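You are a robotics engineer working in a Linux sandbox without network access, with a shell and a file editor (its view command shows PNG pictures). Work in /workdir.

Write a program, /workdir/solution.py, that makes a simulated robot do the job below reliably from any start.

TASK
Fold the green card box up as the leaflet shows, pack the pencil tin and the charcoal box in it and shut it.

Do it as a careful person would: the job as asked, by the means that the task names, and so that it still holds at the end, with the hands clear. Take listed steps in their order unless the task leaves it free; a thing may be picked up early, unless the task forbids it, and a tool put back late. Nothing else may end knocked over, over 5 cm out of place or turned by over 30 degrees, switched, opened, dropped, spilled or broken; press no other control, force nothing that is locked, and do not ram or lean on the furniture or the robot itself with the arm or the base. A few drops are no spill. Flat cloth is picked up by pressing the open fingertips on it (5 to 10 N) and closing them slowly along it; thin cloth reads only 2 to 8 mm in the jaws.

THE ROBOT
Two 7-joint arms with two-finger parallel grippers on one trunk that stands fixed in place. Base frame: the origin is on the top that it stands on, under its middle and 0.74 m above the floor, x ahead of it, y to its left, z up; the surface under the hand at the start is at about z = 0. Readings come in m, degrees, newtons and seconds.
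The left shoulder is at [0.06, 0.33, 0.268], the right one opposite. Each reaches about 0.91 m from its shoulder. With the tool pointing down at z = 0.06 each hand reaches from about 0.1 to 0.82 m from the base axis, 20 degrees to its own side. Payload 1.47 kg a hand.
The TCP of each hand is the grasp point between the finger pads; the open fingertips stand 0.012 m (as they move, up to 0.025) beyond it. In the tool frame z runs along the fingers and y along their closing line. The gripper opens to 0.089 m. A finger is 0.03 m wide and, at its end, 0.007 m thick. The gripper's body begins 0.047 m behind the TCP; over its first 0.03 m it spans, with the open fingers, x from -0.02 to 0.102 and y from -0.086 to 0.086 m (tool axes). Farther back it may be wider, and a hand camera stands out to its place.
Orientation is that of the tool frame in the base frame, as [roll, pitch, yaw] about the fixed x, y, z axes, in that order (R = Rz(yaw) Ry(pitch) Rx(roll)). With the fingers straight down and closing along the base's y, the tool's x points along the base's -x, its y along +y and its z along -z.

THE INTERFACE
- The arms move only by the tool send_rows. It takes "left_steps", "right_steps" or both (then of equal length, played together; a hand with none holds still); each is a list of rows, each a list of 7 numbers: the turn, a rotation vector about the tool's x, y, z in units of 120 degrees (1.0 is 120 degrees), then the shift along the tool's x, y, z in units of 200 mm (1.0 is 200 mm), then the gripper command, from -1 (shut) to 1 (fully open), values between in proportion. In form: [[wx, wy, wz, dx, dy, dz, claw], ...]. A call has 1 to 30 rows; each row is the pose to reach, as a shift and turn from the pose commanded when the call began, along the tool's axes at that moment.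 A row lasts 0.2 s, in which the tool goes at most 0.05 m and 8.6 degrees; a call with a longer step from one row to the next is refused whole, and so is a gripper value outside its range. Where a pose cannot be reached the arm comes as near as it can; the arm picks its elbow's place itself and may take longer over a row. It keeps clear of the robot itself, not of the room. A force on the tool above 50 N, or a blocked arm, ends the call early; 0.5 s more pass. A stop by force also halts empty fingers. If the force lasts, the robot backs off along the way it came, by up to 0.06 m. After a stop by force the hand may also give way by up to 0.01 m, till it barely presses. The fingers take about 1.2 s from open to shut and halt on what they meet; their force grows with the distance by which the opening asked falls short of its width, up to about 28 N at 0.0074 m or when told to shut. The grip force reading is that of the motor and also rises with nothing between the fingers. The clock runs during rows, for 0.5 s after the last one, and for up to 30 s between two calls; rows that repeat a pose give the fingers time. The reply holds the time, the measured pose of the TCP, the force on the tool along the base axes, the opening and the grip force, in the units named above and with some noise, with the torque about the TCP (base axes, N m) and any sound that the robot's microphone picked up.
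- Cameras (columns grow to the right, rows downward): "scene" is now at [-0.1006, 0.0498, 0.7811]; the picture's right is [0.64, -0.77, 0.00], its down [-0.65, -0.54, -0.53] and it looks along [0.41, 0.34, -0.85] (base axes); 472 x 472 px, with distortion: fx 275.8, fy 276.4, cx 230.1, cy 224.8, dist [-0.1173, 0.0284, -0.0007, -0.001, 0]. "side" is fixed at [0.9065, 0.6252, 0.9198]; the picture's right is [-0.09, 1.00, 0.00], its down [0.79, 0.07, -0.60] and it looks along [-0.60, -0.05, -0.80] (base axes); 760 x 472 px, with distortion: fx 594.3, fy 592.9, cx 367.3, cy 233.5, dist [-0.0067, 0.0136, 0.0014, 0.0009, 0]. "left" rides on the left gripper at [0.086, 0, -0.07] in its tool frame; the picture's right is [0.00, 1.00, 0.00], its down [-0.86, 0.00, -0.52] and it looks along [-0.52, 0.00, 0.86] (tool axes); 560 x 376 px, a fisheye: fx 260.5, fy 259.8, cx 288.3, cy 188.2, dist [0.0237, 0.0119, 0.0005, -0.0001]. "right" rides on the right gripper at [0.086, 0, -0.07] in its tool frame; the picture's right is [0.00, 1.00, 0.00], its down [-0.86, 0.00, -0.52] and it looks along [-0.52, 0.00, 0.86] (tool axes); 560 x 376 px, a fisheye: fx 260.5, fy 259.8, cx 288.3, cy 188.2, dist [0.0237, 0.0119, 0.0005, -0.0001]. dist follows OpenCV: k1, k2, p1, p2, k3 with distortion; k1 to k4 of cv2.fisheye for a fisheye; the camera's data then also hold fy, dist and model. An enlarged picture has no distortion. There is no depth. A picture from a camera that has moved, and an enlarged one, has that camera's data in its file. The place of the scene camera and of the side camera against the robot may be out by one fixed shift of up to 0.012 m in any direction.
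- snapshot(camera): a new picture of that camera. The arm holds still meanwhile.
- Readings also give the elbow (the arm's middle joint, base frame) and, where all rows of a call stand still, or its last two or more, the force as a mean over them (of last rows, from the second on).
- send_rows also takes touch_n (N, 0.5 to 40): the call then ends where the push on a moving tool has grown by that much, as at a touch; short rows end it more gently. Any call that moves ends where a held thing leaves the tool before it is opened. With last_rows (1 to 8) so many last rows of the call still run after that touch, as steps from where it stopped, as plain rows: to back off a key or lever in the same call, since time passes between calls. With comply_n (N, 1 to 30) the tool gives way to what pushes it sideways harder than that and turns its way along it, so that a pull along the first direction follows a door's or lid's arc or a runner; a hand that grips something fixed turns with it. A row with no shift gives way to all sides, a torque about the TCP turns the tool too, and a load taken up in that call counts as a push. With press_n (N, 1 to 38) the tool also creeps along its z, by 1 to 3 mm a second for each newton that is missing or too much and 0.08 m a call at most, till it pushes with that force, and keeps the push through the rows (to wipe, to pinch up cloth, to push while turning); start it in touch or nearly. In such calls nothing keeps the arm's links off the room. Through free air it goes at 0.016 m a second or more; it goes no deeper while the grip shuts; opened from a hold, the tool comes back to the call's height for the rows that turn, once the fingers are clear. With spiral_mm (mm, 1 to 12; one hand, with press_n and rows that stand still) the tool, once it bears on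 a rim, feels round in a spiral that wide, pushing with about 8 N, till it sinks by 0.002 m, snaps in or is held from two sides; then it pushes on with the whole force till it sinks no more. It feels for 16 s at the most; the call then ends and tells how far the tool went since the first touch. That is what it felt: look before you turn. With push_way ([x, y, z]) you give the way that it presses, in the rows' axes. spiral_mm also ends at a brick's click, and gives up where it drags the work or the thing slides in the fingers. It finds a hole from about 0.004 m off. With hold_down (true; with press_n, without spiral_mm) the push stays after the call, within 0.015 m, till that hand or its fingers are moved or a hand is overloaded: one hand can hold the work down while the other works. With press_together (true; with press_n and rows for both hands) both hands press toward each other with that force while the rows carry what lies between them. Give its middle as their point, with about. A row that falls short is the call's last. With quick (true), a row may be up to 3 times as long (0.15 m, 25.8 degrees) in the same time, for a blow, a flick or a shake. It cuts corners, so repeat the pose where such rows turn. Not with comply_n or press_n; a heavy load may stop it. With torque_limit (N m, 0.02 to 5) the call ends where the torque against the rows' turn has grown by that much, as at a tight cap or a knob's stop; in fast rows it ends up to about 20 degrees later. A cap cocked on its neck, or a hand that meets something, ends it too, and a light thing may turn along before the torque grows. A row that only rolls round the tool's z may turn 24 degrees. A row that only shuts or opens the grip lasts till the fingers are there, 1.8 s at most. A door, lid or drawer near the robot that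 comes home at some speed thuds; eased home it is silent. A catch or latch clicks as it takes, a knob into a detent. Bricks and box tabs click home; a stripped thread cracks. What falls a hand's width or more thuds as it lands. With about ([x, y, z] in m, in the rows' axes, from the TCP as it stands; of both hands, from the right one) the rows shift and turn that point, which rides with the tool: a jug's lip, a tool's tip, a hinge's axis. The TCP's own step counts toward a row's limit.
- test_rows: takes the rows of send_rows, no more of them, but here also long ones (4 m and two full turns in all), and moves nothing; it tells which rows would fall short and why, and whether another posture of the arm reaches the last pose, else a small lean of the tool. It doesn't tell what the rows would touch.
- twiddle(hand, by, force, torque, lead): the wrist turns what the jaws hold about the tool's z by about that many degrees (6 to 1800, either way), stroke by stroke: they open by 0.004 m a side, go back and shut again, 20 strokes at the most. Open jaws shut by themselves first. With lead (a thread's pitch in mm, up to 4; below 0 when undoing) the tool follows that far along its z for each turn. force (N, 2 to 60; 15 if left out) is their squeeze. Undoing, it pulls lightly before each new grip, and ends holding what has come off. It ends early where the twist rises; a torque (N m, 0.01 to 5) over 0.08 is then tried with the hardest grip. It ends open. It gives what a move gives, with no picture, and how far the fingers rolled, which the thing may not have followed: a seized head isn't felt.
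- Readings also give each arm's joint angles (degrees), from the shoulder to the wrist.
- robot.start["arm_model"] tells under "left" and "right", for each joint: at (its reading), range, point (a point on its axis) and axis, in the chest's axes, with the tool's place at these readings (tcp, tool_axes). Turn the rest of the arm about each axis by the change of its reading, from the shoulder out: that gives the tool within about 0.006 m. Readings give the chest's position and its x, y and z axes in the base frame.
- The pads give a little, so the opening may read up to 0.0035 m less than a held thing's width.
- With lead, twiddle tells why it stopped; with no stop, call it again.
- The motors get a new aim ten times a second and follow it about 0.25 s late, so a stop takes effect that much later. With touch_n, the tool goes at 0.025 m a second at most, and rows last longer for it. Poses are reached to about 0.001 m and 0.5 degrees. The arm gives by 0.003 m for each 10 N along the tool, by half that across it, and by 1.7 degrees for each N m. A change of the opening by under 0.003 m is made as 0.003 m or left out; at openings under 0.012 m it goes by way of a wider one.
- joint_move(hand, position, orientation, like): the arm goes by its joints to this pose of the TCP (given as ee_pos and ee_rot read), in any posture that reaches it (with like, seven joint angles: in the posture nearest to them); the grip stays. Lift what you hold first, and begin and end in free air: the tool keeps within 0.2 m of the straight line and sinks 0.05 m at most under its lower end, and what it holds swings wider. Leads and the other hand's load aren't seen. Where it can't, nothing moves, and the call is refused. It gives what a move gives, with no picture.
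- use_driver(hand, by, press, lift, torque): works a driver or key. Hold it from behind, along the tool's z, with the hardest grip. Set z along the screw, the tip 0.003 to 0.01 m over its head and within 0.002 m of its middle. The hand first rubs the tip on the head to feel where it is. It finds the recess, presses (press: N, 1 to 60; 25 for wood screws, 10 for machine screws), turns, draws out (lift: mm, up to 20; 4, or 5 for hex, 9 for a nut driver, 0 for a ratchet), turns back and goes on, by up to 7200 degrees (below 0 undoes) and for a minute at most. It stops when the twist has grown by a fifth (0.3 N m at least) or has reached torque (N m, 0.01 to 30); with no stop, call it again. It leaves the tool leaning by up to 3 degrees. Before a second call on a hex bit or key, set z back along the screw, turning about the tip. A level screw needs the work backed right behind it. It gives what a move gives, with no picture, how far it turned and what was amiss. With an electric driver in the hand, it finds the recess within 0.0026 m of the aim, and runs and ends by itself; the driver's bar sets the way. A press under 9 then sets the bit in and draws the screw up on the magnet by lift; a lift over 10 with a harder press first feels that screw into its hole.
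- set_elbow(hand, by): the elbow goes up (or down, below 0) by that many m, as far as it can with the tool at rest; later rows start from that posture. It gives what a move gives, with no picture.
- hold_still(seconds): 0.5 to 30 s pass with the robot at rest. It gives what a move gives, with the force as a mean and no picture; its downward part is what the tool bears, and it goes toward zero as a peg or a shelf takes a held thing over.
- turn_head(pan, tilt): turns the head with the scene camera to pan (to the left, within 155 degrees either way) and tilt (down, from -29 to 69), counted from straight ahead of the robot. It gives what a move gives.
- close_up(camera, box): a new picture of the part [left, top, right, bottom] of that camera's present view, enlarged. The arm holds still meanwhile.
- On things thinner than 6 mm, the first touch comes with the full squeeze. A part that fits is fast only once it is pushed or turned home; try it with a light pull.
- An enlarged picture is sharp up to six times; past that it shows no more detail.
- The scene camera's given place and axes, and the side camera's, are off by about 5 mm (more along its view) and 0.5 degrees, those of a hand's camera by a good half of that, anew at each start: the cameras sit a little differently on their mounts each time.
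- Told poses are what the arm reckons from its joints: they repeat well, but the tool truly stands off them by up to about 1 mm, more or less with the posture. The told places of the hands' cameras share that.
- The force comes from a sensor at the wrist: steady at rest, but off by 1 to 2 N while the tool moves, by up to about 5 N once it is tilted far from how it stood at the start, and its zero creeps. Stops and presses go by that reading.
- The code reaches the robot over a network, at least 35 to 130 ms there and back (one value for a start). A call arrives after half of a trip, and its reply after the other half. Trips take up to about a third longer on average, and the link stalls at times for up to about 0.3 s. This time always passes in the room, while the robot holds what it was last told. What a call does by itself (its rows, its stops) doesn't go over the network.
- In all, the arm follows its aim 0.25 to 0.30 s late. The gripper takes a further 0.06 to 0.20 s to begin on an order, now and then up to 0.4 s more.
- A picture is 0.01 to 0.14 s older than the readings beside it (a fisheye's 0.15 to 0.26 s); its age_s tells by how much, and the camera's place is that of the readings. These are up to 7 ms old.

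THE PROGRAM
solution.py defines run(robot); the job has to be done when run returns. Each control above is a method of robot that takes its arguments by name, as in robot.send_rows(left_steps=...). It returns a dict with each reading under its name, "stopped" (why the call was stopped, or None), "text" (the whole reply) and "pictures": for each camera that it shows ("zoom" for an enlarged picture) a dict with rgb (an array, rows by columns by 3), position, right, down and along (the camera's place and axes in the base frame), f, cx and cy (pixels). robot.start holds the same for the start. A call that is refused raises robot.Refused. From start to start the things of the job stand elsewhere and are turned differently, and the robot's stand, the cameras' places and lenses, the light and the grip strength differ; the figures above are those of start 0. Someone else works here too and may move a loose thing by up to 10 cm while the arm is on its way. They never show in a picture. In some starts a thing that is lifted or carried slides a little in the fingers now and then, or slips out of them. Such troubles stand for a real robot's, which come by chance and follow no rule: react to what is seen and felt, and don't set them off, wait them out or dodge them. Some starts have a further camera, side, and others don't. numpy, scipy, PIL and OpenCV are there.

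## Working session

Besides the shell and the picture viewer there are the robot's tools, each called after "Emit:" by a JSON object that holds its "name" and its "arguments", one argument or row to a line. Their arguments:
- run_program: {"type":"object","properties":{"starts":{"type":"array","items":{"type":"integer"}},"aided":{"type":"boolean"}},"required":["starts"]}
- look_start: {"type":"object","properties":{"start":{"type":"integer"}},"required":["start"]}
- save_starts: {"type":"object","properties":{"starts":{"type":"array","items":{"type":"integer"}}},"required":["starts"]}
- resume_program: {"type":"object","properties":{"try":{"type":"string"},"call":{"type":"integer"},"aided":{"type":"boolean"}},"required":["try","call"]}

Start 0 reads:
time: 0.0
left_ee_pos: [0.362, 0.4954, 0.3226]
left_ee_rot: [180.0, 0.0, 179.9]
left_ft_force: [0.0, 0.0, 0.0]
left_torque: [0.0, 0.0, 0.0]
left_gripper_width: 0.0889
left_grip_force: 0.1
left_joint angles: [-48.6, -27.5, 15.6, 126.4, 7.2, 80.3, 143.9]
left_elbow: [0.011, 0.2528, 0.5509]
right_ee_pos: [0.5208, 0.014, 0.239]
right_ee_rot: [180.0, 0.1, -180.0]
right_ft_force: [0.0, 0.0, 0.0]
right_torque: [0.0, 0.0, 0.0]
right_gripper_width: 0.0889
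right_grip_force: 0.0
right_joint angles: [19.5, 21.3, 21.1, 89.0, -7.9, 71.2, -138.2]
right_elbow: [0.1971, -0.2621, 0.5229]
chest position: [0.0, 0.0001, 0.268]
chest axes: [[1.0, 0.0, 0.0], [0.0, 1.0, 0.0], [0.0, 0.0, 1.0]]
head pan, tilt: [39.9, 57.7]
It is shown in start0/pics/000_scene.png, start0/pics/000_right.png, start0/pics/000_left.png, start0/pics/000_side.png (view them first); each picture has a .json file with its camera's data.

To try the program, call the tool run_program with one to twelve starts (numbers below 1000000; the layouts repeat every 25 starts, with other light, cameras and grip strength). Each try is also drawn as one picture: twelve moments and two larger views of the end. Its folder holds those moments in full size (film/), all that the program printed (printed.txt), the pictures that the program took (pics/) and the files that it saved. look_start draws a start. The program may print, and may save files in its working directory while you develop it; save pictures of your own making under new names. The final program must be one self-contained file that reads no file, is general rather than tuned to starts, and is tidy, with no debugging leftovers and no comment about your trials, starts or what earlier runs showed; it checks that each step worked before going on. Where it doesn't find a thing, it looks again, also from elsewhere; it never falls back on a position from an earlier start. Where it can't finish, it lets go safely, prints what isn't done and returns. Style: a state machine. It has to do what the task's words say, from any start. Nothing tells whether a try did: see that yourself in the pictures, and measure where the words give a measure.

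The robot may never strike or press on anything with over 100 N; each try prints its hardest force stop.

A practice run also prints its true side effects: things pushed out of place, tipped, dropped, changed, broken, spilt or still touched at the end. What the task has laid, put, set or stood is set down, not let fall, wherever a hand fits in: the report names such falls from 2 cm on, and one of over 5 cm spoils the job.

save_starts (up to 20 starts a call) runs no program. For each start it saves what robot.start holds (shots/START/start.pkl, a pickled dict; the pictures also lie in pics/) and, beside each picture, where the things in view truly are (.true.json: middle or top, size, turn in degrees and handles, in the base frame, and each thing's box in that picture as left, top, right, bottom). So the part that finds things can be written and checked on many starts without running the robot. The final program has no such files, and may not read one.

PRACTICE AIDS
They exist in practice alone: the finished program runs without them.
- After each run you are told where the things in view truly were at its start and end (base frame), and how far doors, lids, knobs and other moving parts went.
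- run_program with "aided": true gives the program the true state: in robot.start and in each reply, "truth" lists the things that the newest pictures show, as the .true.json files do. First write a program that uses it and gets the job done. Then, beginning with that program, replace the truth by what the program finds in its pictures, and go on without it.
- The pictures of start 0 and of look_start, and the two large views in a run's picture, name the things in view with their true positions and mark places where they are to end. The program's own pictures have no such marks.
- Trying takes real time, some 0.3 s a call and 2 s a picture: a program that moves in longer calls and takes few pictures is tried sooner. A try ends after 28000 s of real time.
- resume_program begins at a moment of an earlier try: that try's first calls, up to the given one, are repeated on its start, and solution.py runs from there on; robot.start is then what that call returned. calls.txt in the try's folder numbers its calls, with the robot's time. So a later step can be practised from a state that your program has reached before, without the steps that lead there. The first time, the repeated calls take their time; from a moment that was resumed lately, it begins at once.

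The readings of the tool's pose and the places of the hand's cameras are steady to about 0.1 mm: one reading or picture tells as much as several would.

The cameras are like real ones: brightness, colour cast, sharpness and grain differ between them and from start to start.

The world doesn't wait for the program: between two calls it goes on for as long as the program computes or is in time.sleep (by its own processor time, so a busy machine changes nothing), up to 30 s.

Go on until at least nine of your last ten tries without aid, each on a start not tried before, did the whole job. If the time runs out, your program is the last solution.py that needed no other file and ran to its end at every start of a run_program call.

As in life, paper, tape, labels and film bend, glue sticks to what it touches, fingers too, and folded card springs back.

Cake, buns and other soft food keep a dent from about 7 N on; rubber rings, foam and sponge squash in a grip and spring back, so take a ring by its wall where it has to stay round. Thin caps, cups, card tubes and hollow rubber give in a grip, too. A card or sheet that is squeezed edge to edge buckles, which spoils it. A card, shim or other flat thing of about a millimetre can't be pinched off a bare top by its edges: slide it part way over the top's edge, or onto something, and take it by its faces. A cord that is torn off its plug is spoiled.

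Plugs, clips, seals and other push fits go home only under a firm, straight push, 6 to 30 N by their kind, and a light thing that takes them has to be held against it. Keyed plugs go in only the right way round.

```bash
cd /workdir; ls -laR . | head -60; cat start0/pics/*.json; nproc; free -g; python3 -c "import numpy, scipy, cv2, PIL; print(numpy.__version__, scipy.__version__, cv2.__version__, PIL.__version__)"; python3 --version
```

```text
.:
total 16
drwxr-xr-x  4 agent agent 4096 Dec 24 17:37 .
drwxr-xr-x 22 root  root  4096 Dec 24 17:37 ..
drwxr-xr-x  2 agent agent 4096 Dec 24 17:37 pics
drwxr-xr-x  3 agent agent 4096 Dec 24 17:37 start0

./pics:
total 8
drwxr-xr-x 2 agent agent 4096 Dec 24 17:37 .
drwxr-xr-x 4 agent agent 4096 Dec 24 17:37 ..

./start0:
total 12
drwxr-xr-x 3 agent agent 4096 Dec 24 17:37 .
drwxr-xr-x 4 agent agent 4096 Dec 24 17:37 ..
drwxr-xr-x 2 agent agent 4096 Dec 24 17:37 pics

./start0/pics:
total 1472
drwxr-xr-x 2 agent agent   4096 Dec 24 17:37 .
drwxr-xr-x 3 agent agent   4096 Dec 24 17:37 ..
-rw-r--r-- 1 agent agent    270 Jan  1  1970 000_left.json
-rw-r--r-- 1 agent agent 343807 Jan  1  1970 000_left.png
-rw-r--r-- 1 agent agent    270 Jan  1  1970 000_right.json
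-rw-r--r-- 1 agent agent 271001 Jan  1  1970 000_right.png
-rw-r--r-- 1 agent agent    278 Jan  1  1970 000_scene.json
-rw-r--r-- 1 agent agent 330483 Jan  1  1970 000_scene.png
-rw-r--r-- 1 agent agent    274 Jan  1  1970 000_side.json
-rw-r--r-- 1 agent agent 528525 Jan  1  1970 000_side.png
{"position": [0.275, 0.4945, 0.3926], "right": [0.0019, 1.0, 0.0021], "down": [0.8562, -0.0028, 0.5167], "along": [0.5167, 0.0009, -0.8562], "f": 260.5, "cx": 288.3, "cy": 188.2, "fy": 259.8, "dist": [0.0237, 0.0119, 0.0005, -0.0001], "model": "fisheye", "age_s": 0.154}{"position": [0.4352, 0.0145, 0.3077], "right": [-0.0001, 1.0, 0.0022], "down": [0.8558, -0.001, 0.5173], "along": [0.5173, 0.002, -0.8558], "f": 260.5, "cx": 288.3, "cy": 188.2, "fy": 259.8, "dist": [0.0237, 0.0119, 0.0005, -0.0001], "model": "fisheye", "age_s": 0.196}{"position": [-0.1006, 0.0498, 0.7811], "right": [0.6421, -0.7667, 0.0], "down": [-0.6482, -0.5429, -0.5339], "along": [0.4093, 0.3428, -0.8455], "f": 275.8, "cx": 230.1, "cy": 224.8, "fy": 276.4, "dist": [-0.1173, 0.0284, -0.0007, -0.001, 0], "model": "radial", "age_s": 0.025}{"position": [0.9065, 0.6252, 0.9198], "right": [-0.0901, 0.9959, 0.0], "down": [0.7945, 0.0718, -0.603], "along": [-0.6006, -0.0543, -0.7977], "f": 594.3, "cx": 367.3, "cy": 233.5, "fy": 592.9, "dist": [-0.0067, 0.0136, 0.0014, 0.0009, 0], "model": "radial", "age_s": 0.07}2
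               total        used        free      shared  buff/cache   available
Mem:               3           0           3           0           0           3
Swap:              0           0           0
2.3.5 1.16.1 4.12.0 12.3.0
Python 3.13.15
```

View /workdir/start0/pics/000_scene.png

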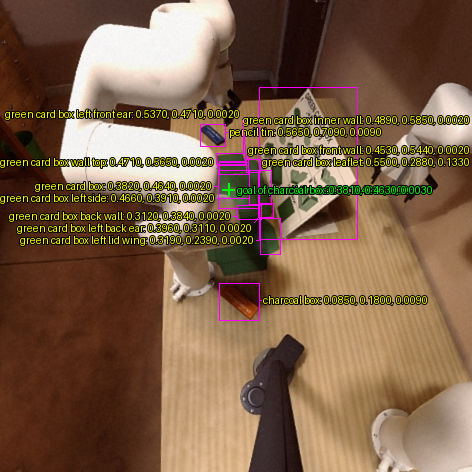

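View /workdir/start0/pics/000_right.png

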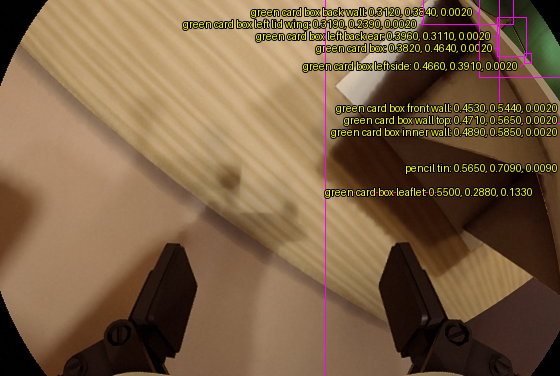

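View /workdir/start0/pics/000_left.png

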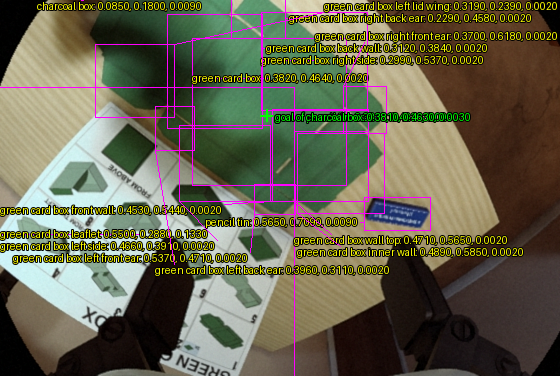

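View /workdir/start0/pics/000_side.png

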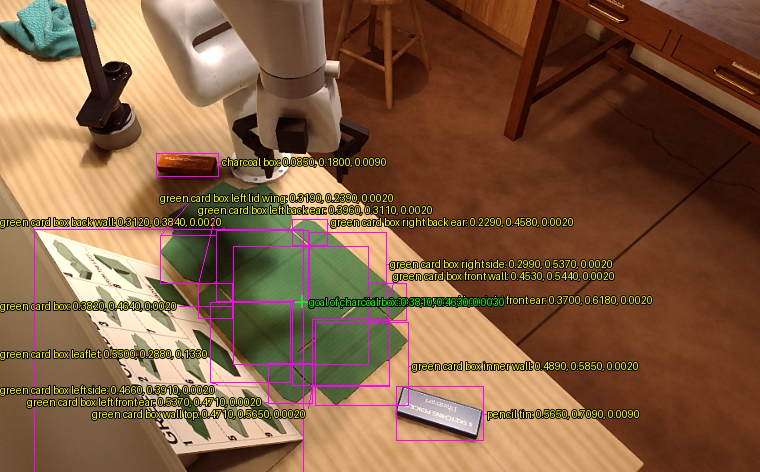

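Emit:
{"name": "save_starts", "arguments": {
  "starts": [0,1,2,3,4,5,6,7,8,9,10,11,12,13,14,15,16,17,18,19]
}}

```text
shots/0: start.pkl, pics/000_scene.true.json, pics/000_right.true.json, pics/000_left.true.json, pics/000_side.true.json
shots/1: start.pkl, pics/000_scene.true.json, pics/000_right.true.json, pics/000_left.true.json, pics/000_side.true.json
shots/2: start.pkl, pics/000_scene.true.json, pics/000_right.true.json, pics/000_left.true.json, pics/000_side.true.json
start 3: the simulator could not run this start; take another
shots/4: start.pkl, pics/000_scene.true.json, pics/000_right.true.json, pics/000_left.true.json, pics/000_side.true.json
shots/5: start.pkl, pics/000_scene.true.json, pics/000_right.true.json, pics/000_left.true.json, pics/000_side.true.json
shots/6: start.pkl, pics/000_scene.true.json, pics/000_right.true.json, pics/000_left.true.json, pics/000_side.true.json
shots/7: start.pkl, pics/000_scene.true.json, pics/000_right.true.json, pics/000_left.true.json, pics/000_side.true.json
shots/8: start.pkl, pics/000_scene.true.json, pics/000_right.true.json, pics/000_left.true.json, pics/000_side.true.json
shots/9: start.pkl, pics/000_scene.true.json, pics/000_right.true.json, pics/000_left.true.json, pics/000_side.true.json
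shots/10: start.pkl, pics/000_scene.true.json, pics/000_right.true.json, pics/000_left.true.json, pics/000_side.true.json
shots/11: start.pkl, pics/000_scene.true.json, pics/000_right.true.json, pics/000_left.true.json, pics/000_side.true.json
shots/12: start.pkl, pics/000_scene.true.json, pics/000_right.true.json, pics/000_left.true.json, pics/000_side.true.json
shots/13: start.pkl, pics/000_scene.true.json, pics/000_right.true.json, pics/000_left.true.json, pics/000_side.true.json
shots/14: start.pkl, pics/000_scene.true.json, pics/000_right.true.json, pics/000_left.true.json, pics/000_side.true.json
shots/15: start.pkl, pics/000_scene.true.json, pics/000_right.true.json, pics/000_left.true.json, pics/000_side.true.json
shots/16: start.pkl, pics/000_scene.true.json, pics/000_right.true.json, pics/000_left.true.json, pics/000_side.true.json
shots/17: start.pkl, pics/000_scene.true.json, pics/000_right.true.json, pics/000_left.true.json, pics/000_side.true.json
shots/18: start.pkl, pics/000_scene.true.json, pics/000_right.true.json, pics/000_left.true.json, pics/000_side.true.json
shots/19: start.pkl, pics/000_scene.true.json, pics/000_right.true.json, pics/000_left.true.json, pics/000_side.true.json
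```

```bash
cd /workdir; ls -R shots/0; cat shots/0/pics/000_side.true.json; python3 -c "
import pickle
d=pickle.load(open('shots/0/start.pkl','rb'))
for k,v in d.items():
    if k=='pictures':
        for c,p in v.items(): print(c,{a:(b if a!='rgb' else b.shape) for a,b in p.items()})
    else: print(k,':',v)
"
```

```text
shots/0:
pics
start.pkl

shots/0/pics:
000_left.json
000_left.png
000_left.true.json
000_right.json
000_right.png
000_right.true.json
000_scene.json
000_scene.png
000_scene.true.json
000_side.json
000_side.png
000_side.true.json
{"time_s": 0.0, "things": [{"name": "green card box", "centre": [0.382, 0.464, 0.002], "size": [0.173, 0.163, 0.003], "yaw": 139.0, "tilt": 0, "foot_top_z": [0.0, 0.003], "box": [233, 246, 368, 364]}, {"name": "pencil tin", "centre": [0.565, 0.709, 0.009], "size": [0.128, 0.044, 0.017], "yaw": -103.0, "tilt": 0, "foot_top_z": [0.0, 0.017], "box": [396, 386, 483, 440]}, {"name": "green card box inside", "top": [0.381, 0.463, 0.003], "size": [0.146, 0.126], "yaw": 139.0}, {"name": "charcoal box", "centre": [0.085, 0.18, 0.009], "size": [0.115, 0.038, 0.018], "yaw": 90.0, "tilt": 0, "foot_top_z": [0.0, 0.018], "box": [156, 153, 218, 176]}, {"name": "green card box leaflet", "centre": [0.55, 0.288, 0.133], "size": [0.42, 0.193, 0.265], "yaw": -133.0, "tilt": 0, "foot_top_z": [0.0, 0.265], "box": [34, 229, 303, 480]}, {"name": "green card box right side", "centre": [0.299, 0.537, 0.002], "moves": "turns", "axis": [0.66, 0.75, 0.0], "pivot": [0.318, 0.521, 0.002], "now": 0.0, "shut_open": [90.0, 0.0], "box": [309, 232, 386, 299]}, {"name": "green card box front wall", "centre": [0.453, 0.544, 0.002], "moves": "turns", "axis": [0.75, -0.66, 0.0], "pivot": [0.436, 0.525, 0.002], "now": -0.0, "shut_open": [90.0, 0.0], "box": [292, 300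, 389, 385]}, {"name": "green card box back wall", "centre": [0.312, 0.384, 0.002], "moves": "turns", "axis": [-0.75, 0.66, 0.0], "pivot": [0.329, 0.403, 0.002], "now": -0.0, "shut_open": [90.0, 0.0], "box": [216, 230, 308, 301]}, {"name": "green card box right front ear", "centre": [0.37, 0.618, 0.002], "handles": [[0.388, 0.632, 0.002]], "moves": "turns", "axis": [0.75, -0.66, 0.0], "pivot": [0.35, 0.596, 0.002], "now": -0.0, "shut_open": [90.0, 0.0], "box": [368, 283, 406, 320]}, {"name": "green card box wall top", "centre": [0.471, 0.565, 0.002], "moves": "turns", "axis": [0.75, -0.66, 0.0], "pivot": [0.469, 0.562, 0.002], "now": -0.0, "shut_open": [90.0, 0.0], "box": [312, 319, 389, 386]}, {"name": "green card box right back ear", "centre": [0.229, 0.458, 0.002], "handles": [[0.219, 0.439, 0.002]], "moves": "turns", "axis": [-0.75, 0.66, 0.0], "pivot": [0.247, 0.479, 0.002], "now": 0.0, "shut_open": [90.0, 0.0], "box": [292, 219, 327, 245]}, {"name": "green card box left side", "centre": [0.466, 0.391, 0.002], "moves": "turns", "axis": [-0.66, -0.75, 0.0], "pivot": [0.447, 0.407, 0.002], "now": 0.0, "shut_open": [90.0, 0.0], "box": [210, 302, 290, 382]}, {"name": "green card box inner wall", "centre": [0.489, 0.585, 0.002], "handles": [[0.5, 0.597, 0.002]], "moves": "turns", "axis": [0.75, -0.66, 0.0], "pivot": [0.473, 0.567, 0.002], "now": 0.0, "shut_open": [90.0, 0.0], "box": [315, 322, 408, 405]}, {"name": "green card box left front ear", "centre": [0.537, 0.471, 0.002], "handles": [[0.544, 0.495, 0.002]], "moves": "turns", "axis": [0.75, -0.66, 0.0], "pivot": [0.518, 0.449, 0.002], "now": -0.0, "shut_open": [90.0, 0.0], "box": [268, 363, 312, 403]}, {"name": "green card box left back ear", "centre": [0.396, 0.311, 0.002], "handles": [[0.375, 0.302, 0.002]], "moves":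 "turns", "axis": [-0.75, 0.66, 0.0], "pivot": [0.415, 0.331, 0.002], "now": 0.0, "shut_open": [90.0, 0.0], "box": [198, 283, 232, 318]}, {"name": "green card box left lid wing", "centre": [0.319, 0.239, 0.002], "handles": [[0.322, 0.221, 0.002]], "moves": "turns", "axis": [-0.66, -0.75, 0.0], "pivot": [0.307, 0.254, 0.002], "now": 0.0, "shut_open": [90.0, 0.0], "box": [160, 235, 216, 283]}]}stopped : None
text : time: 0.0
left_ee_pos: [0.362, 0.4954, 0.3226]
left_ee_rot: [180.0, 0.0, 179.9]
left_ft_force: [0.0, 0.0, 0.0]
left_torque: [0.0, 0.0, 0.0]
left_gripper_width: 0.0889
left_grip_force: 0.1
left_joint angles: [-48.6, -27.5, 15.6, 126.4, 7.2, 80.3, 143.9]
left_elbow: [0.011, 0.2528, 0.5509]
right_ee_pos: [0.5208, 0.014, 0.239]
right_ee_rot: [180.0, 0.1, -180.0]
right_ft_force: [0.0, 0.0, 0.0]
right_torque: [0.0, 0.0, 0.0]
right_gripper_width: 0.0889
right_grip_force: 0.0
right_joint angles: [19.5, 21.3, 21.1, 89.0, -7.9, 71.2, -138.2]
right_elbow: [0.1971, -0.2621, 0.5229]
chest position: [0.0, 0.0001, 0.268]
chest axes: [[1.0, 0.0, 0.0], [0.0, 1.0, 0.0], [0.0, 0.0, 1.0]]
head pan, tilt: [39.9, 57.7]
time : 0.0
left_ee_pos : [0.362, 0.4954, 0.3226]
left_ee_rot : [180.0, 0.0, 179.9]
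left_ft_force : [0.0, 0.0, 0.0]
left_torque : [0.0, 0.0, 0.0]
left_gripper_width : 0.0889
left_grip_force : 0.1
left_joint angles : [-48.6, -27.5, 15.6, 126.4, 7.2, 80.3, 143.9]
left_elbow : [0.011, 0.2528, 0.5509]
right_ee_pos : [0.5208, 0.014, 0.239]
right_ee_rot : [180.0, 0.1, -180.0]
right_ft_force : [0.0, 0.0, 0.0]
right_torque : [0.0, 0.0, 0.0]
right_gripper_width : 0.0889
right_grip_force : 0.0
right_joint angles : [19.5, 21.3, 21.1, 89.0, -7.9, 71.2, -138.2]
right_elbow : [0.1971, -0.2621, 0.5229]
chest position : [0.0, 0.0001, 0.268]
chest axes : [[1.0, 0.0, 0.0], [0.0, 1.0, 0.0], [0.0, 0.0, 1.0]]
head pan, tilt : [39.9, 57.7]
scene {'position': array([-0.1006,  0.0498,  0.7811]), 'right': array([ 0.6421, -0.7667,  0.    ]), 'down': array([-0.6482, -0.5429, -0.5339]), 'along': array([ 0.4093,  0.3428, -0.8455]), 'f': 275.8, 'cx': 230.1, 'cy': 224.8, 'fy': 276.4, 'dist': array([-0.1173,  0.0284, -0.0007, -0.001 ,  0.    ]), 'model': 'radial', 'age_s': 0.025, 'rgb': (472, 472, 3)}
right {'position': array([0.4352, 0.0145, 0.3077]), 'right': array([-1.0e-04,  1.0e+00,  2.2e-03]), 'down': array([ 0.8558, -0.001 ,  0.5173]), 'along': array([ 0.5173,  0.002 , -0.8558]), 'f': 260.5, 'cx': 288.3, 'cy': 188.2, 'fy': 259.8, 'dist': array([ 0.0237,  0.0119,  0.0005, -0.0001]), 'model': 'fisheye', 'age_s': 0.196, 'rgb': (376, 560, 3)}
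left {'position': array([0.275 , 0.4945, 0.3926]), 'right': array([0.0019, 1.    , 0.0021]), 'down': array([ 0.8562, -0.0028,  0.5167]), 'along': array([ 0.5167,  0.0009, -0.8562]), 'f': 260.5, 'cx': 288.3, 'cy': 188.2, 'fy': 259.8, 'dist': array([ 0.0237,  0.0119,  0.0005, -0.0001]), 'model': 'fisheye', 'age_s': 0.154, 'rgb': (376, 560, 3)}
side {'position': array([0.9065, 0.6252, 0.9198]), 'right': array([-0.0901,  0.9959,  0.    ]), 'down': array([ 0.7945,  0.0718, -0.603 ]), 'along': array([-0.6006, -0.0543, -0.7977]), 'f': 594.3, 'cx': 367.3, 'cy': 233.5, 'fy': 592.9, 'dist': array([-0.0067,  0.0136,  0.0014,  0.0009,  0.    ]), 'model': 'radial', 'age_s': 0.07, 'rgb': (472, 760, 3)}
arm_model : {'left': {'at': [-48.6, -27.54, 15.57, 126.43, 7.2, 80.28, 143.95], 'range': [[-175.0, 175.0], [-116.0, 118.0], [-175.0, 175.0], [-3.0, 181.0], [-175.0, 175.0], [-95.0, 178.0], [-175.0, 175.0]], 'point': [[0.06, 0.33, 0.0], [0.06, 0.33, 0.0], [-0.0296, 0.2284, 0.2598], [0.0106, 0.2527, 0.2832], [0.3002, 0.4506, 0.3014], [0.3002, 0.4506, 0.3014], [0.3617, 0.4953, 0.2045]], 'axis': [[0.0, 0.0, -1.0], [-0.7501, 0.6613, 0.0], [0.3058, 0.3468, -0.8867], [-0.5652, 0.8156, 0.1241], [-0.798, -0.5787, 0.1682], [-0.587, 0.8096, 0.0005], [-0.0003, -0.0008, 1.0]], 'slides': [False, False, False, False, False, False, False], 'tcp': [0.3618, 0.4954, 0.0547], 'tool_axes': [[-1.0, 0.0019, -0.0003], [0.0019, 1.0, 0.0008], [0.0003, 0.0008, -1.0]]}, 'right': {'at': [19.47, 21.28, 21.12, 88.99, -7.95, 71.15, -138.17], 'range': [[-175.0, 175.0], [-116.0, 118.0], [-175.0, 175.0], [-3.0, 181.0], [-175.0, 175.0], [-95.0, 178.0], [-175.0, 175.0]], 'point': [[0.06, -0.33, 0.0], [0.06, -0.33, 0.0], [0.1602, -0.2946, 0.2731], [0.197, -0.2615, 0.2553], [0.4641, -0.0367, 0.2177], [0.4641, -0.0367, 0.2177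], [0.5208, 0.0141, 0.1208]], 'axis': [[0.0, 0.0, 1.0], [-0.3333, 0.9428, 0.0], [0.3421, 0.121, 0.9318], [-0.6275, 0.7675, 0.1308], [0.7054, 0.6315, -0.3219], [-0.6671, 0.745, -0.0001], [0.001, 0.0007, -1.0]], 'slides': [False, False, False, False, False, False, False], 'tcp': [0.5209, 0.0142, -0.029], 'tool_axes': [[-1.0, -0.0002, -0.001], [-0.0002, 1.0, 0.0007], [0.001, 0.0007, -1.0]]}}
```

Emit:
{"name": "save_starts", "arguments": {
  "starts": [20,21,22,23,24,28]
}}

```text
shots/20: start.pkl, pics/000_scene.true.json, pics/000_right.true.json, pics/000_left.true.json, pics/000_side.true.json
shots/21: start.pkl, pics/000_scene.true.json, pics/000_right.true.json, pics/000_left.true.json, pics/000_side.true.json
shots/22: start.pkl, pics/000_scene.true.json, pics/000_right.true.json, pics/000_left.true.json, pics/000_side.true.json
start 23: the simulator could not run this start; take another
shots/24: start.pkl, pics/000_scene.true.json, pics/000_right.true.json, pics/000_left.true.json, pics/000_side.true.json
shots/28: start.pkl, pics/000_scene.true.json, pics/000_right.true.json, pics/000_left.true.json, pics/000_side.true.json
```

```bash
cd /workdir; cat > tab.py <<'E'
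import json,glob,pickle,numpy as np
for s in sorted(int(p.split('/')[1]) for p in glob.glob('shots/*/start.pkl')):
    th={}
    for f in glob.glob(f'shots/{s}/pics/*.true.json'):
        for t in json.load(open(f))['things']: th[t['name']]=t
    d=pickle.load(open(f'shots/{s}/start.pkl','rb'))
    print(s,list(d['pictures']),d['left_ee_pos'],d['right_ee_pos'],d['head pan, tilt'],d['chest position'])
    for n,t in th.items():
        if 'moves' not in t: print('   ',n,t.get('centre',t.get('top')),t['size'],t['yaw'])
E
python3 tab.py; python3 -c "
from PIL import Image
im=Image.open('/workdir/shots/0/pics/000_side.png'); im.resize((1520,944),Image.LANCZOS).save('/tmp/a.png')
im=Image.open('/workdir/shots/0/pics/000_left.png'); im.resize((1400,940),Image.LANCZOS).save('/tmp/b.png')
"
```

```text
0 ['scene', 'right', 'left', 'side'] [0.362, 0.4954, 0.3226] [0.5208, 0.014, 0.239] [39.9, 57.7] [0.0, 0.0001, 0.268]
    green card box [0.382, 0.464, 0.002] [0.173, 0.163, 0.003] 139.0
    pencil tin [0.565, 0.709, 0.009] [0.128, 0.044, 0.017] -103.0
    green card box inside [0.381, 0.463, 0.003] [0.146, 0.126] 139.0
    charcoal box [0.085, 0.18, 0.009] [0.115, 0.038, 0.018] 90.0
    green card box leaflet [0.55, 0.288, 0.133] [0.42, 0.193, 0.265] -133.0
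1 ['scene', 'right', 'left', 'side'] [0.3882, -0.0521, 0.2881] [0.0686, -0.7307, 0.2867] [-29.7, 71.7] [0.0001, -0.0001, 0.2681]
    green card box [0.122, -0.154, 0.002] [0.173, 0.163, 0.003] -173.0
    pencil tin [0.03, 0.145, 0.009] [0.128, 0.044, 0.017] -52.0
    green card box inside [0.122, -0.156, 0.003] [0.146, 0.126] -173.0
    charcoal box [0.04, -0.566, 0.009] [0.115, 0.038, 0.018] 146.0
    green card box leaflet [0.414, -0.231, 0.133] [0.42, 0.193, 0.265] -85.0
2 ['scene', 'right', 'left', 'side'] [0.4324, 0.473, 0.254] [0.3889, 0.0483, 0.316] [35.7, 55.3] [-0.0002, 0.0001, 0.268]
    green card box [0.345, 0.404, 0.002] [0.173, 0.163, 0.003] 107.0
    pencil tin [0.608, 0.625, 0.009] [0.128, 0.044, 0.017] -2.0
    green card box inside [0.343, 0.404, 0.003] [0.146, 0.126] 107.0
    charcoal box [0.135, 0.136, 0.009] [0.115, 0.038, 0.018] -134.0
    green card box leaflet [0.568, 0.146, 0.133] [0.42, 0.193, 0.265] -118.0
4 ['scene', 'right', 'left', 'side'] [0.4538, -0.0888, 0.2927] [0.4447, -0.4611, 0.2717] [-34.9, 68.4] [-0.0, -0.0, 0.2681]
    green card box [0.012, -0.157, 0.002] [0.173, 0.163, 0.003] -167.0
    pencil tin [0.162, 0.143, 0.009] [0.128, 0.044, 0.017] 80.0
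    green card box inside [0.013, -0.159, 0.003] [0.146, 0.126] -167.0
    charcoal box [0.026, -0.557, 0.009] [0.115, 0.038, 0.018] 13.0
    green card box leaflet [0.395, -0.135, 0.133] [0.42, 0.193, 0.265] -83.0
5 ['scene', 'right', 'left', 'side'] [0.0685, 0.7305, 0.3011] [0.4629, 0.0014, 0.2667] [65.3, 67.8] [0.0, -0.0001, 0.2679]
    green card box [0.016, 0.558, 0.002] [0.173, 0.163, 0.003] -177.0
    pencil tin [0.021, 0.814, 0.009] [0.128, 0.044, 0.017] 29.0
    green card box inside [0.016, 0.556, 0.003] [0.146, 0.126] -177.0
    charcoal box [0.08, 0.156, 0.009] [0.115, 0.038, 0.018] -84.0
    green card box leaflet [0.363, 0.364, 0.133] [0.42, 0.193, 0.265] -80.0
6 ['scene', 'right', 'left', 'side'] [0.0685, 0.7303, 0.2483] [0.4586, 0.0629, 0.2606] [32.7, 60.6] [0.0001, -0.0, 0.268]
    green card box [0.297, 0.447, 0.002] [0.173, 0.163, 0.003] 127.0
    pencil tin [0.553, 0.568, 0.009] [0.128, 0.044, 0.017] -126.0
    green card box inside [0.295, 0.446, 0.003] [0.146, 0.126] 127.0
    charcoal box [0.081, 0.094, 0.009] [0.115, 0.038, 0.018] -56.0
    green card box leaflet [0.448, 0.115, 0.133] [0.42, 0.193, 0.265] -143.0
7 ['scene', 'right', 'left', 'side'] [0.3644, 0.526, 0.3332] [0.4628, 0.0097, 0.3133] [30.5, 62.3] [-0.0001, -0.0001, 0.268]
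    green card box [0.32, 0.384, 0.002] [0.173, 0.163, 0.003] 133.0
    pencil tin [0.557, 0.573, 0.009] [0.128, 0.044, 0.017] -114.0
    green card box inside [0.319, 0.383, 0.003] [0.146, 0.126] 133.0
    charcoal box [0.012, 0.135, 0.009] [0.115, 0.038, 0.018] 160.0
    green card box leaflet [0.562, 0.217, 0.133] [0.42, 0.193, 0.265] -140.0
8 ['scene', 'right', 'left', 'side'] [0.0688, 0.7304, 0.3435] [0.4623, 0.0183, 0.3312] [47.0, 60.1] [-0.0, -0.0001, 0.268]
    green card box [0.249, 0.457, 0.002] [0.173, 0.163, 0.003] 113.0
    pencil tin [0.496, 0.642, 0.009] [0.128, 0.044, 0.017] 113.0
    green card box inside [0.248, 0.456, 0.003] [0.146, 0.126] 113.0
    charcoal box [0.016, 0.183, 0.009] [0.115, 0.038, 0.018] -19.0
    green card box leaflet [0.467, 0.089, 0.133] [0.42, 0.193, 0.265] -123.0
9 ['scene', 'right', 'left', 'side'] [0.4216, 0.475, 0.2658] [0.3842, 0.077, 0.304] [41.3, 59.6] [0.0001, 0.0001, 0.268]
    green card box [0.341, 0.448, 0.002] [0.173, 0.163, 0.003] 154.0
    pencil tin [0.495, 0.704, 0.009] [0.128, 0.044, 0.017] 146.0
    green card box inside [0.34, 0.446, 0.003] [0.146, 0.126] 154.0
    charcoal box [0.04, 0.147, 0.009] [0.115, 0.038, 0.018] -39.0
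    green card box leaflet [0.472, 0.162, 0.133] [0.42, 0.193, 0.265] -129.0
10 ['scene', 'right', 'left', 'side'] [0.3516, 0.5357, 0.3428] [0.462, 0.0287, 0.2613] [53.8, 51.4] [-0.0, -0.0001, 0.268]
    green card box [0.368, 0.472, 0.002] [0.173, 0.163, 0.003] 168.0
    pencil tin [0.614, 0.692, 0.009] [0.128, 0.044, 0.017] -17.0
    green card box inside [0.368, 0.47, 0.003] [0.146, 0.126] 168.0
    charcoal box [0.121, 0.204, 0.009] [0.115, 0.038, 0.018] -1.0
    green card box leaflet [0.694, 0.276, 0.133] [0.42, 0.193, 0.265] -121.0
11 ['scene', 'right', 'left', 'side'] [0.0683, 0.7306, 0.3279] [0.4624, 0.0074, 0.3253] [18.6, 53.7] [0.0002, -0.0001, 0.2679]
    green card box [0.315, 0.425, 0.002] [0.173, 0.163, 0.003] 108.0
    pencil tin [0.578, 0.695, 0.009] [0.128, 0.044, 0.017] -28.0
    green card box inside [0.314, 0.424, 0.003] [0.146, 0.126] 108.0
    charcoal box [0.13, 0.132, 0.009] [0.115, 0.038, 0.018] 160.0
    green card box leaflet [0.614, 0.291, 0.133] [0.42, 0.193, 0.265] -138.0
12 ['scene', 'right', 'left', 'side'] [0.3899, 0.5086, 0.3034] [0.4628, 0.0081, 0.2377] [50.7, 65.4] [-0.0001, -0.0, 0.268]
    green card box [0.33, 0.453, 0.002] [0.173, 0.163, 0.003] 132.0
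    pencil tin [0.535, 0.564, 0.009] [0.128, 0.044, 0.017] -44.0
    green card box inside [0.329, 0.452, 0.003] [0.146, 0.126] 132.0
    charcoal box [0.047, 0.141, 0.009] [0.115, 0.038, 0.018] 81.0
    green card box leaflet [0.502, 0.09, 0.133] [0.42, 0.193, 0.265] -142.0
13 ['scene', 'right', 'left', 'side'] [0.0683, 0.7305, 0.3103] [0.4627, 0.0034, 0.2411] [34.8, 59.2] [-0.0001, 0.0, 0.2682]
    green card box [0.289, 0.44, 0.002] [0.173, 0.163, 0.003] 147.0
    pencil tin [0.483, 0.658, 0.009] [0.128, 0.044, 0.017] -178.0
    green card box inside [0.288, 0.439, 0.003] [0.146, 0.126] 147.0
    charcoal box [0.049, 0.122, 0.009] [0.115, 0.038, 0.018] -61.0
    green card box leaflet [0.382, 0.127, 0.133] [0.42, 0.193, 0.265] -140.0
14 ['scene', 'right', 'left', 'side'] [0.0686, 0.7307, 0.3435] [0.3899, 0.0359, 0.3072] [37.2, 55.8] [-0.0, 0.0001, 0.2681]
    green card box [0.261, 0.435, 0.002] [0.173, 0.163, 0.003] 122.0
    pencil tin [0.49, 0.646, 0.009] [0.128, 0.044, 0.017] -146.0
    green card box inside [0.259, 0.434, 0.003] [0.146, 0.126] 122.0
    charcoal box [0.09, 0.142, 0.009] [0.115, 0.038, 0.018] 155.0
    green card box leaflet [0.399, 0.173, 0.133] [0.42, 0.193, 0.265] -139.0
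15 ['scene', 'right', 'left', 'side'] [0.068, 0.7306, 0.267] [0.3866, 0.0615, 0.2489] [36.1, 63.0] [-0.0002, -0.0001, 0.2682]
    green card box [0.27, 0.418, 0.002] [0.173, 0.163, 0.003] 163.0
    pencil tin [0.513, 0.617, 0.009] [0.128, 0.044, 0.017] -93.0
    green card box inside [0.27, 0.416, 0.003] [0.146, 0.126] 163.0
    charcoal box [-0.001, 0.129, 0.009] [0.115, 0.038, 0.018] -111.0
    green card box leaflet [0.457, 0.069, 0.133] [0.42, 0.193, 0.265] -144.0
16 ['scene', 'right', 'left', 'side'] [0.3936, 0.424, 0.343] [0.3171, 0.0467, 0.234] [51.8, 59.3] [0.0, 0.0001, 0.2679]
    green card box [0.341, 0.477, 0.002] [0.173, 0.163, 0.003] 112.0
    pencil tin [0.595, 0.679, 0.009] [0.128, 0.044, 0.017] 78.0
    green card box inside [0.34, 0.476, 0.003] [0.146, 0.126] 112.0
    charcoal box [0.076, 0.196, 0.009] [0.115, 0.038, 0.018] 179.0
    green card box leaflet [0.491, 0.2, 0.133] [0.42, 0.193, 0.265] -145.0
17 ['scene', 'right', 'left', 'side'] [0.0687, 0.7311, 0.2649] [0.3888, 0.0446, 0.2906] [38.0, 62.7] [0.0002, -0.0001, 0.2679]
    green card box [0.298, 0.392, 0.002] [0.173, 0.163, 0.003] 122.0
    pencil tin [0.474, 0.62, 0.009] [0.128, 0.044, 0.017] 100.0
    green card box inside [0.297, 0.391, 0.003] [0.146, 0.126] 122.0
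    charcoal box [0.005, 0.135, 0.009] [0.115, 0.038, 0.018] -82.0
    green card box leaflet [0.375, 0.063, 0.133] [0.42, 0.193, 0.265] -144.0
18 ['scene', 'right', 'left', 'side'] [0.1866, 0.7108, 0.3422] [0.4629, 0.0059, 0.332] [39.5, 60.9] [0.0001, 0.0001, 0.268]
    green card box [0.289, 0.377, 0.002] [0.173, 0.163, 0.003] 104.0
    pencil tin [0.525, 0.588, 0.009] [0.128, 0.044, 0.017] -128.0
    green card box inside [0.288, 0.376, 0.003] [0.146, 0.126] 104.0
    charcoal box [0.101, 0.093, 0.009] [0.115, 0.038, 0.018] -55.0
    green card box leaflet [0.55, 0.147, 0.133] [0.42, 0.193, 0.265] -151.0
19 ['scene', 'right', 'left', 'side'] [0.3493, 0.5374, 0.3423] [0.4623, 0.0224, 0.3308] [41.2, 61.6] [-0.0, -0.0, 0.2679]
    green card box [0.321, 0.373, 0.002] [0.173, 0.163, 0.003] 150.0
    pencil tin [0.555, 0.575, 0.009] [0.128, 0.044, 0.017] 26.0
    green card box inside [0.32, 0.372, 0.003] [0.146, 0.126] 150.0
    charcoal box [0.034, 0.102, 0.009] [0.115, 0.038, 0.018] -26.0
    green card box leaflet [0.58, 0.198, 0.133] [0.42, 0.193, 0.265] -154.0
20 ['scene', 'right', 'left', 'side'] [0.3808, 0.5248, 0.3161] [0.4557, 0.0813, 0.2539] [33.6, 56.5] [-0.0001, 0.0001, 0.268]
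    green card box [0.344, 0.386, 0.002] [0.173, 0.163, 0.003] 105.0
    pencil tin [0.614, 0.641, 0.009] [0.128, 0.044, 0.017] 149.0
    green card box inside [0.342, 0.385, 0.003] [0.146, 0.126] 105.0
    charcoal box [0.151, 0.165, 0.009] [0.115, 0.038, 0.018] 166.0
    green card box leaflet [0.665, 0.273, 0.133] [0.42, 0.193, 0.265] -144.0
21 ['scene', 'right', 'left', 'side'] [0.0684, 0.7303, 0.3417] [0.4578, 0.0691, 0.2771] [45.4, 60.8] [-0.0, -0.0, 0.2681]
    green card box [0.308, 0.415, 0.002] [0.173, 0.163, 0.003] 108.0
    pencil tin [0.556, 0.553, 0.009] [0.128, 0.044, 0.017] 174.0
    green card box inside [0.307, 0.415, 0.003] [0.146, 0.126] 108.0
    charcoal box [0.033, 0.152, 0.009] [0.115, 0.038, 0.018] 71.0
    green card box leaflet [0.565, 0.157, 0.133] [0.42, 0.193, 0.265] -132.0
22 ['scene', 'right', 'left', 'side'] [0.3863, 0.5115, 0.3397] [0.4612, 0.044, 0.2584] [34.8, 57.8] [-0.0001, -0.0002, 0.2679]
    green card box [0.412, 0.491, 0.002] [0.173, 0.163, 0.003] 136.0
    pencil tin [0.615, 0.704, 0.009] [0.128, 0.044, 0.017] 160.0
    green card box inside [0.411, 0.49, 0.003] [0.146, 0.126] 136.0
    charcoal box [0.159, 0.185, 0.009] [0.115, 0.038, 0.018] 87.0
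    green card box leaflet [0.654, 0.32, 0.133] [0.42, 0.193, 0.265] -132.0
24 ['scene', 'right', 'left', 'side'] [0.352, 0.5356, 0.3302] [0.4624, 0.0188, 0.3084] [36.8, 61.3] [-0.0001, 0.0001, 0.268]
    green card box [0.373, 0.474, 0.002] [0.173, 0.163, 0.003] 111.0
    pencil tin [0.598, 0.605, 0.009] [0.128, 0.044, 0.017] 126.0
    green card box inside [0.372, 0.473, 0.003] [0.146, 0.126] 111.0
    charcoal box [0.089, 0.09, 0.009] [0.115, 0.038, 0.018] 162.0
    green card box leaflet [0.433, 0.169, 0.133] [0.42, 0.193, 0.265] -142.0
28 ['scene', 'right', 'left', 'side'] [0.0687, 0.7298, 0.3077] [0.3842, 0.0753, 0.3384] [30.6, 61.9] [0.0, 0.0, 0.2681]
    green card box [0.305, 0.459, 0.002] [0.173, 0.163, 0.003] 123.0
    pencil tin [0.495, 0.636, 0.009] [0.128, 0.044, 0.017] 159.0
    green card box inside [0.303, 0.458, 0.003] [0.146, 0.126] 123.0
    charcoal box [0.084, 0.095, 0.009] [0.115, 0.038, 0.018] 55.0
    green card box leaflet [0.487, 0.208, 0.133] [0.42, 0.193, 0.265] -144.0
```

View /tmp/a.png

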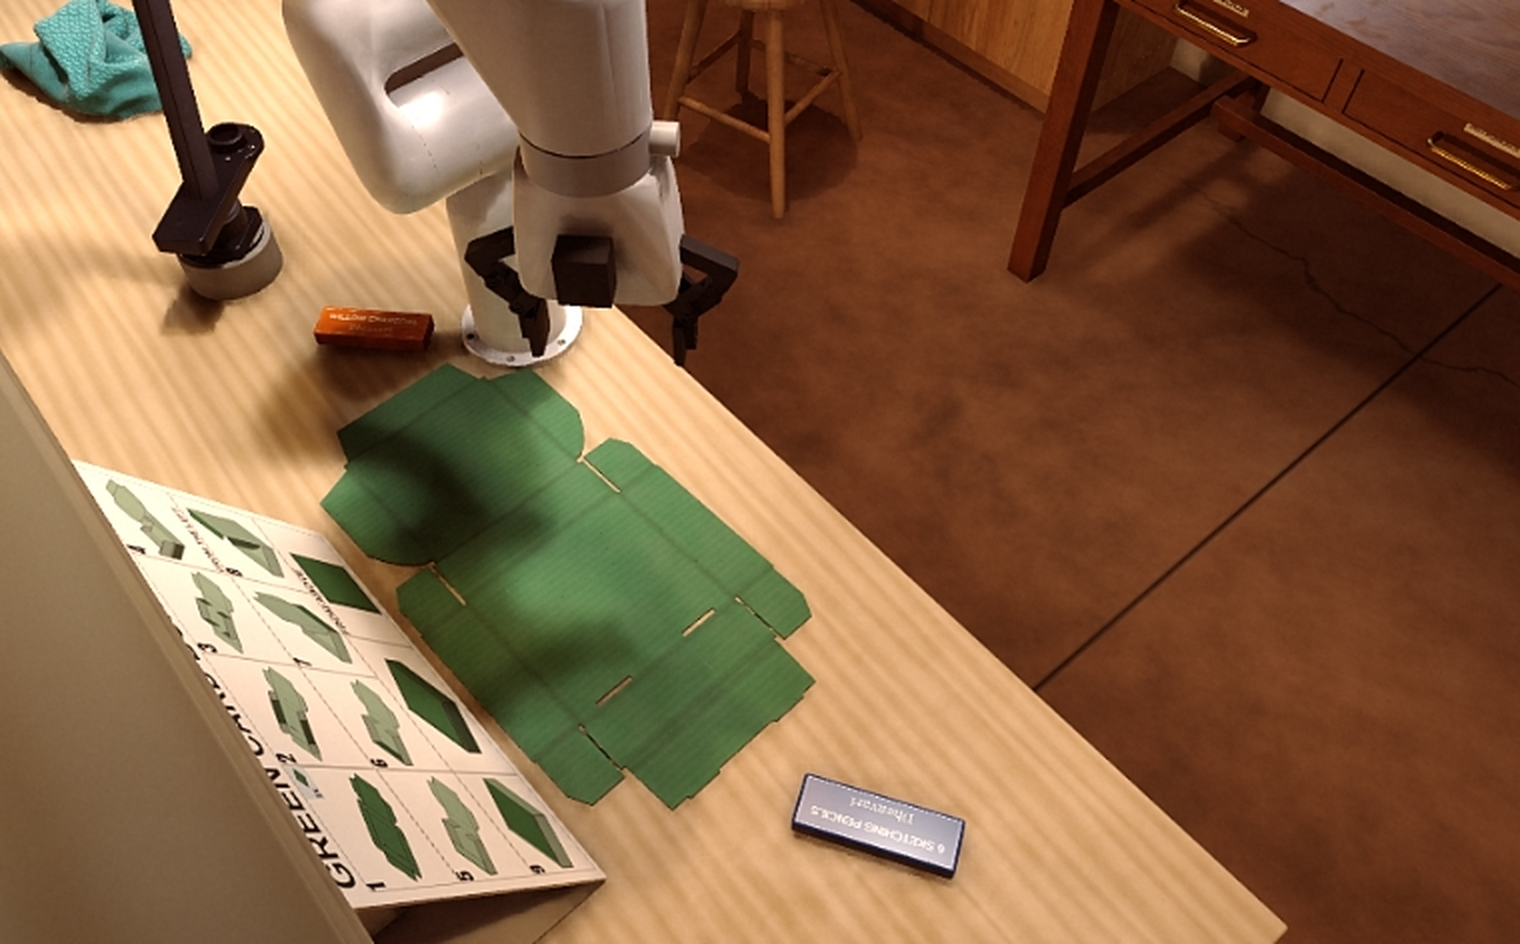

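View /tmp/b.png

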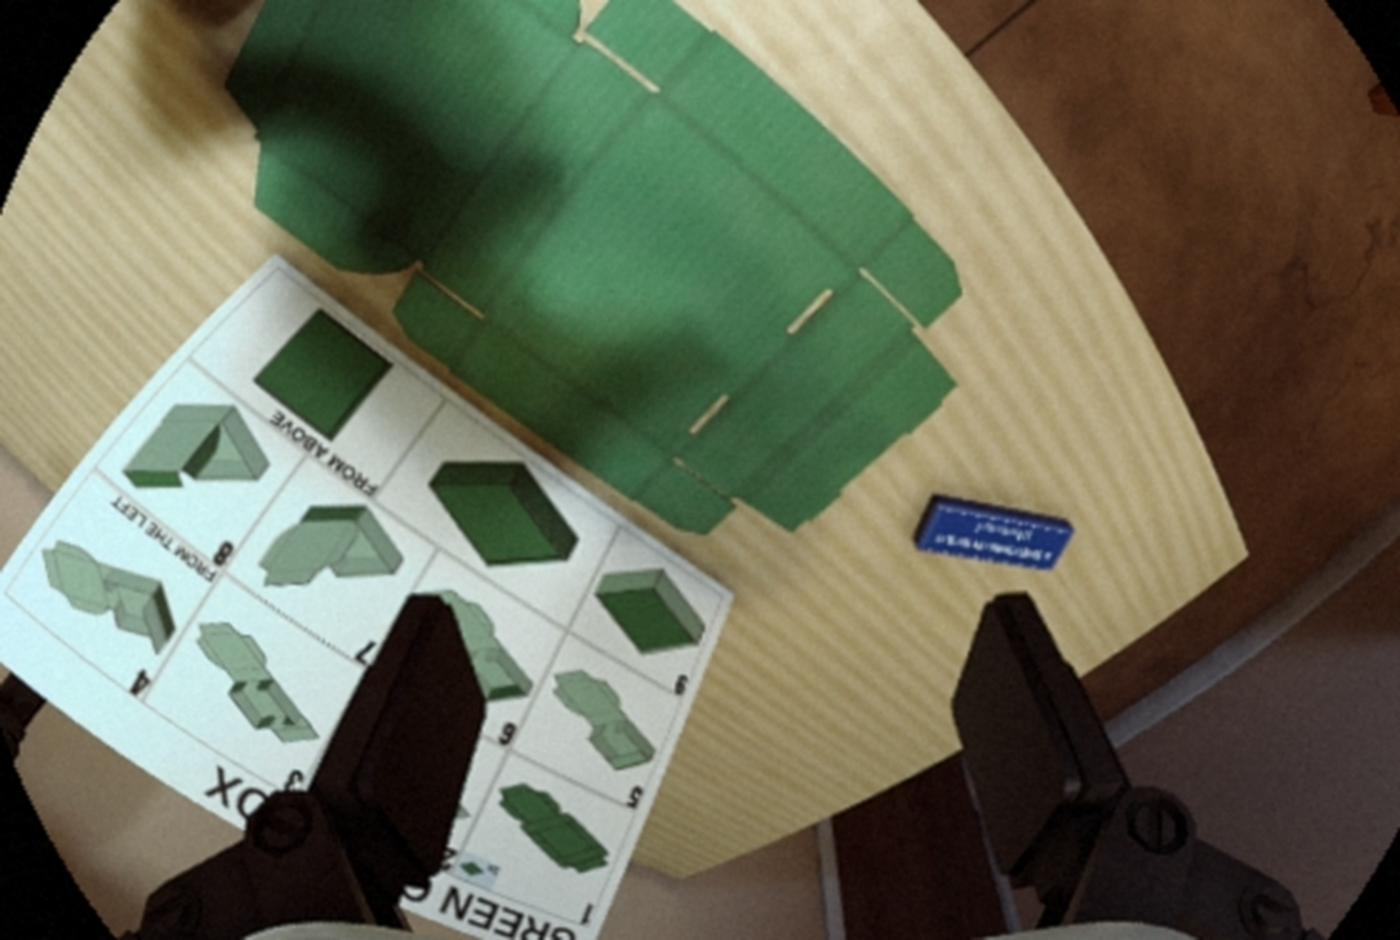

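```bash
cd /workdir; cat > mont.py <<'E'
import sys
from PIL import Image, ImageDraw
def mont(files,out,cols,w=None,labels=None):
    ims=[Image.open(f).convert('RGB') if isinstance(f,str) else f for f in files]
    if w: ims=[im.resize((w,int(im.height*w/im.width)),Image.LANCZOS) for im in ims]
    W=max(i.width for i in ims);H=max(i.height for i in ims)
    rows=(len(ims)+cols-1)//cols
    M=Image.new('RGB',(W*cols,H*rows))
    d=ImageDraw.Draw(M)
    for k,im in enumerate(ims):
        M.paste(im,((k%cols)*W,(k//cols)*H))
        l=labels[k] if labels else (files[k][-28:] if isinstance(files[k],str) else '')
        d.text(((k%cols)*W+3,(k//cols)*H+3),l,fill=(255,255,0))
    M.save(out)
if __name__=='__main__':
    mont(sys.argv[4:],sys.argv[1],int(sys.argv[2]),int(sys.argv[3]) or None)
E
python3 mont.py /tmp/a.png 4 0 $(for s in 1 2 4 5 6 7 8 9 10 11 12 13; do echo shots/$s/pics/000_scene.png; done)
python3 mont.py /tmp/b.png 3 620 $(for s in 1 2 4 5 6 7 8 9 10 11 12 13; do echo shots/$s/pics/000_side.png; done)
```

```text
(no output)
```

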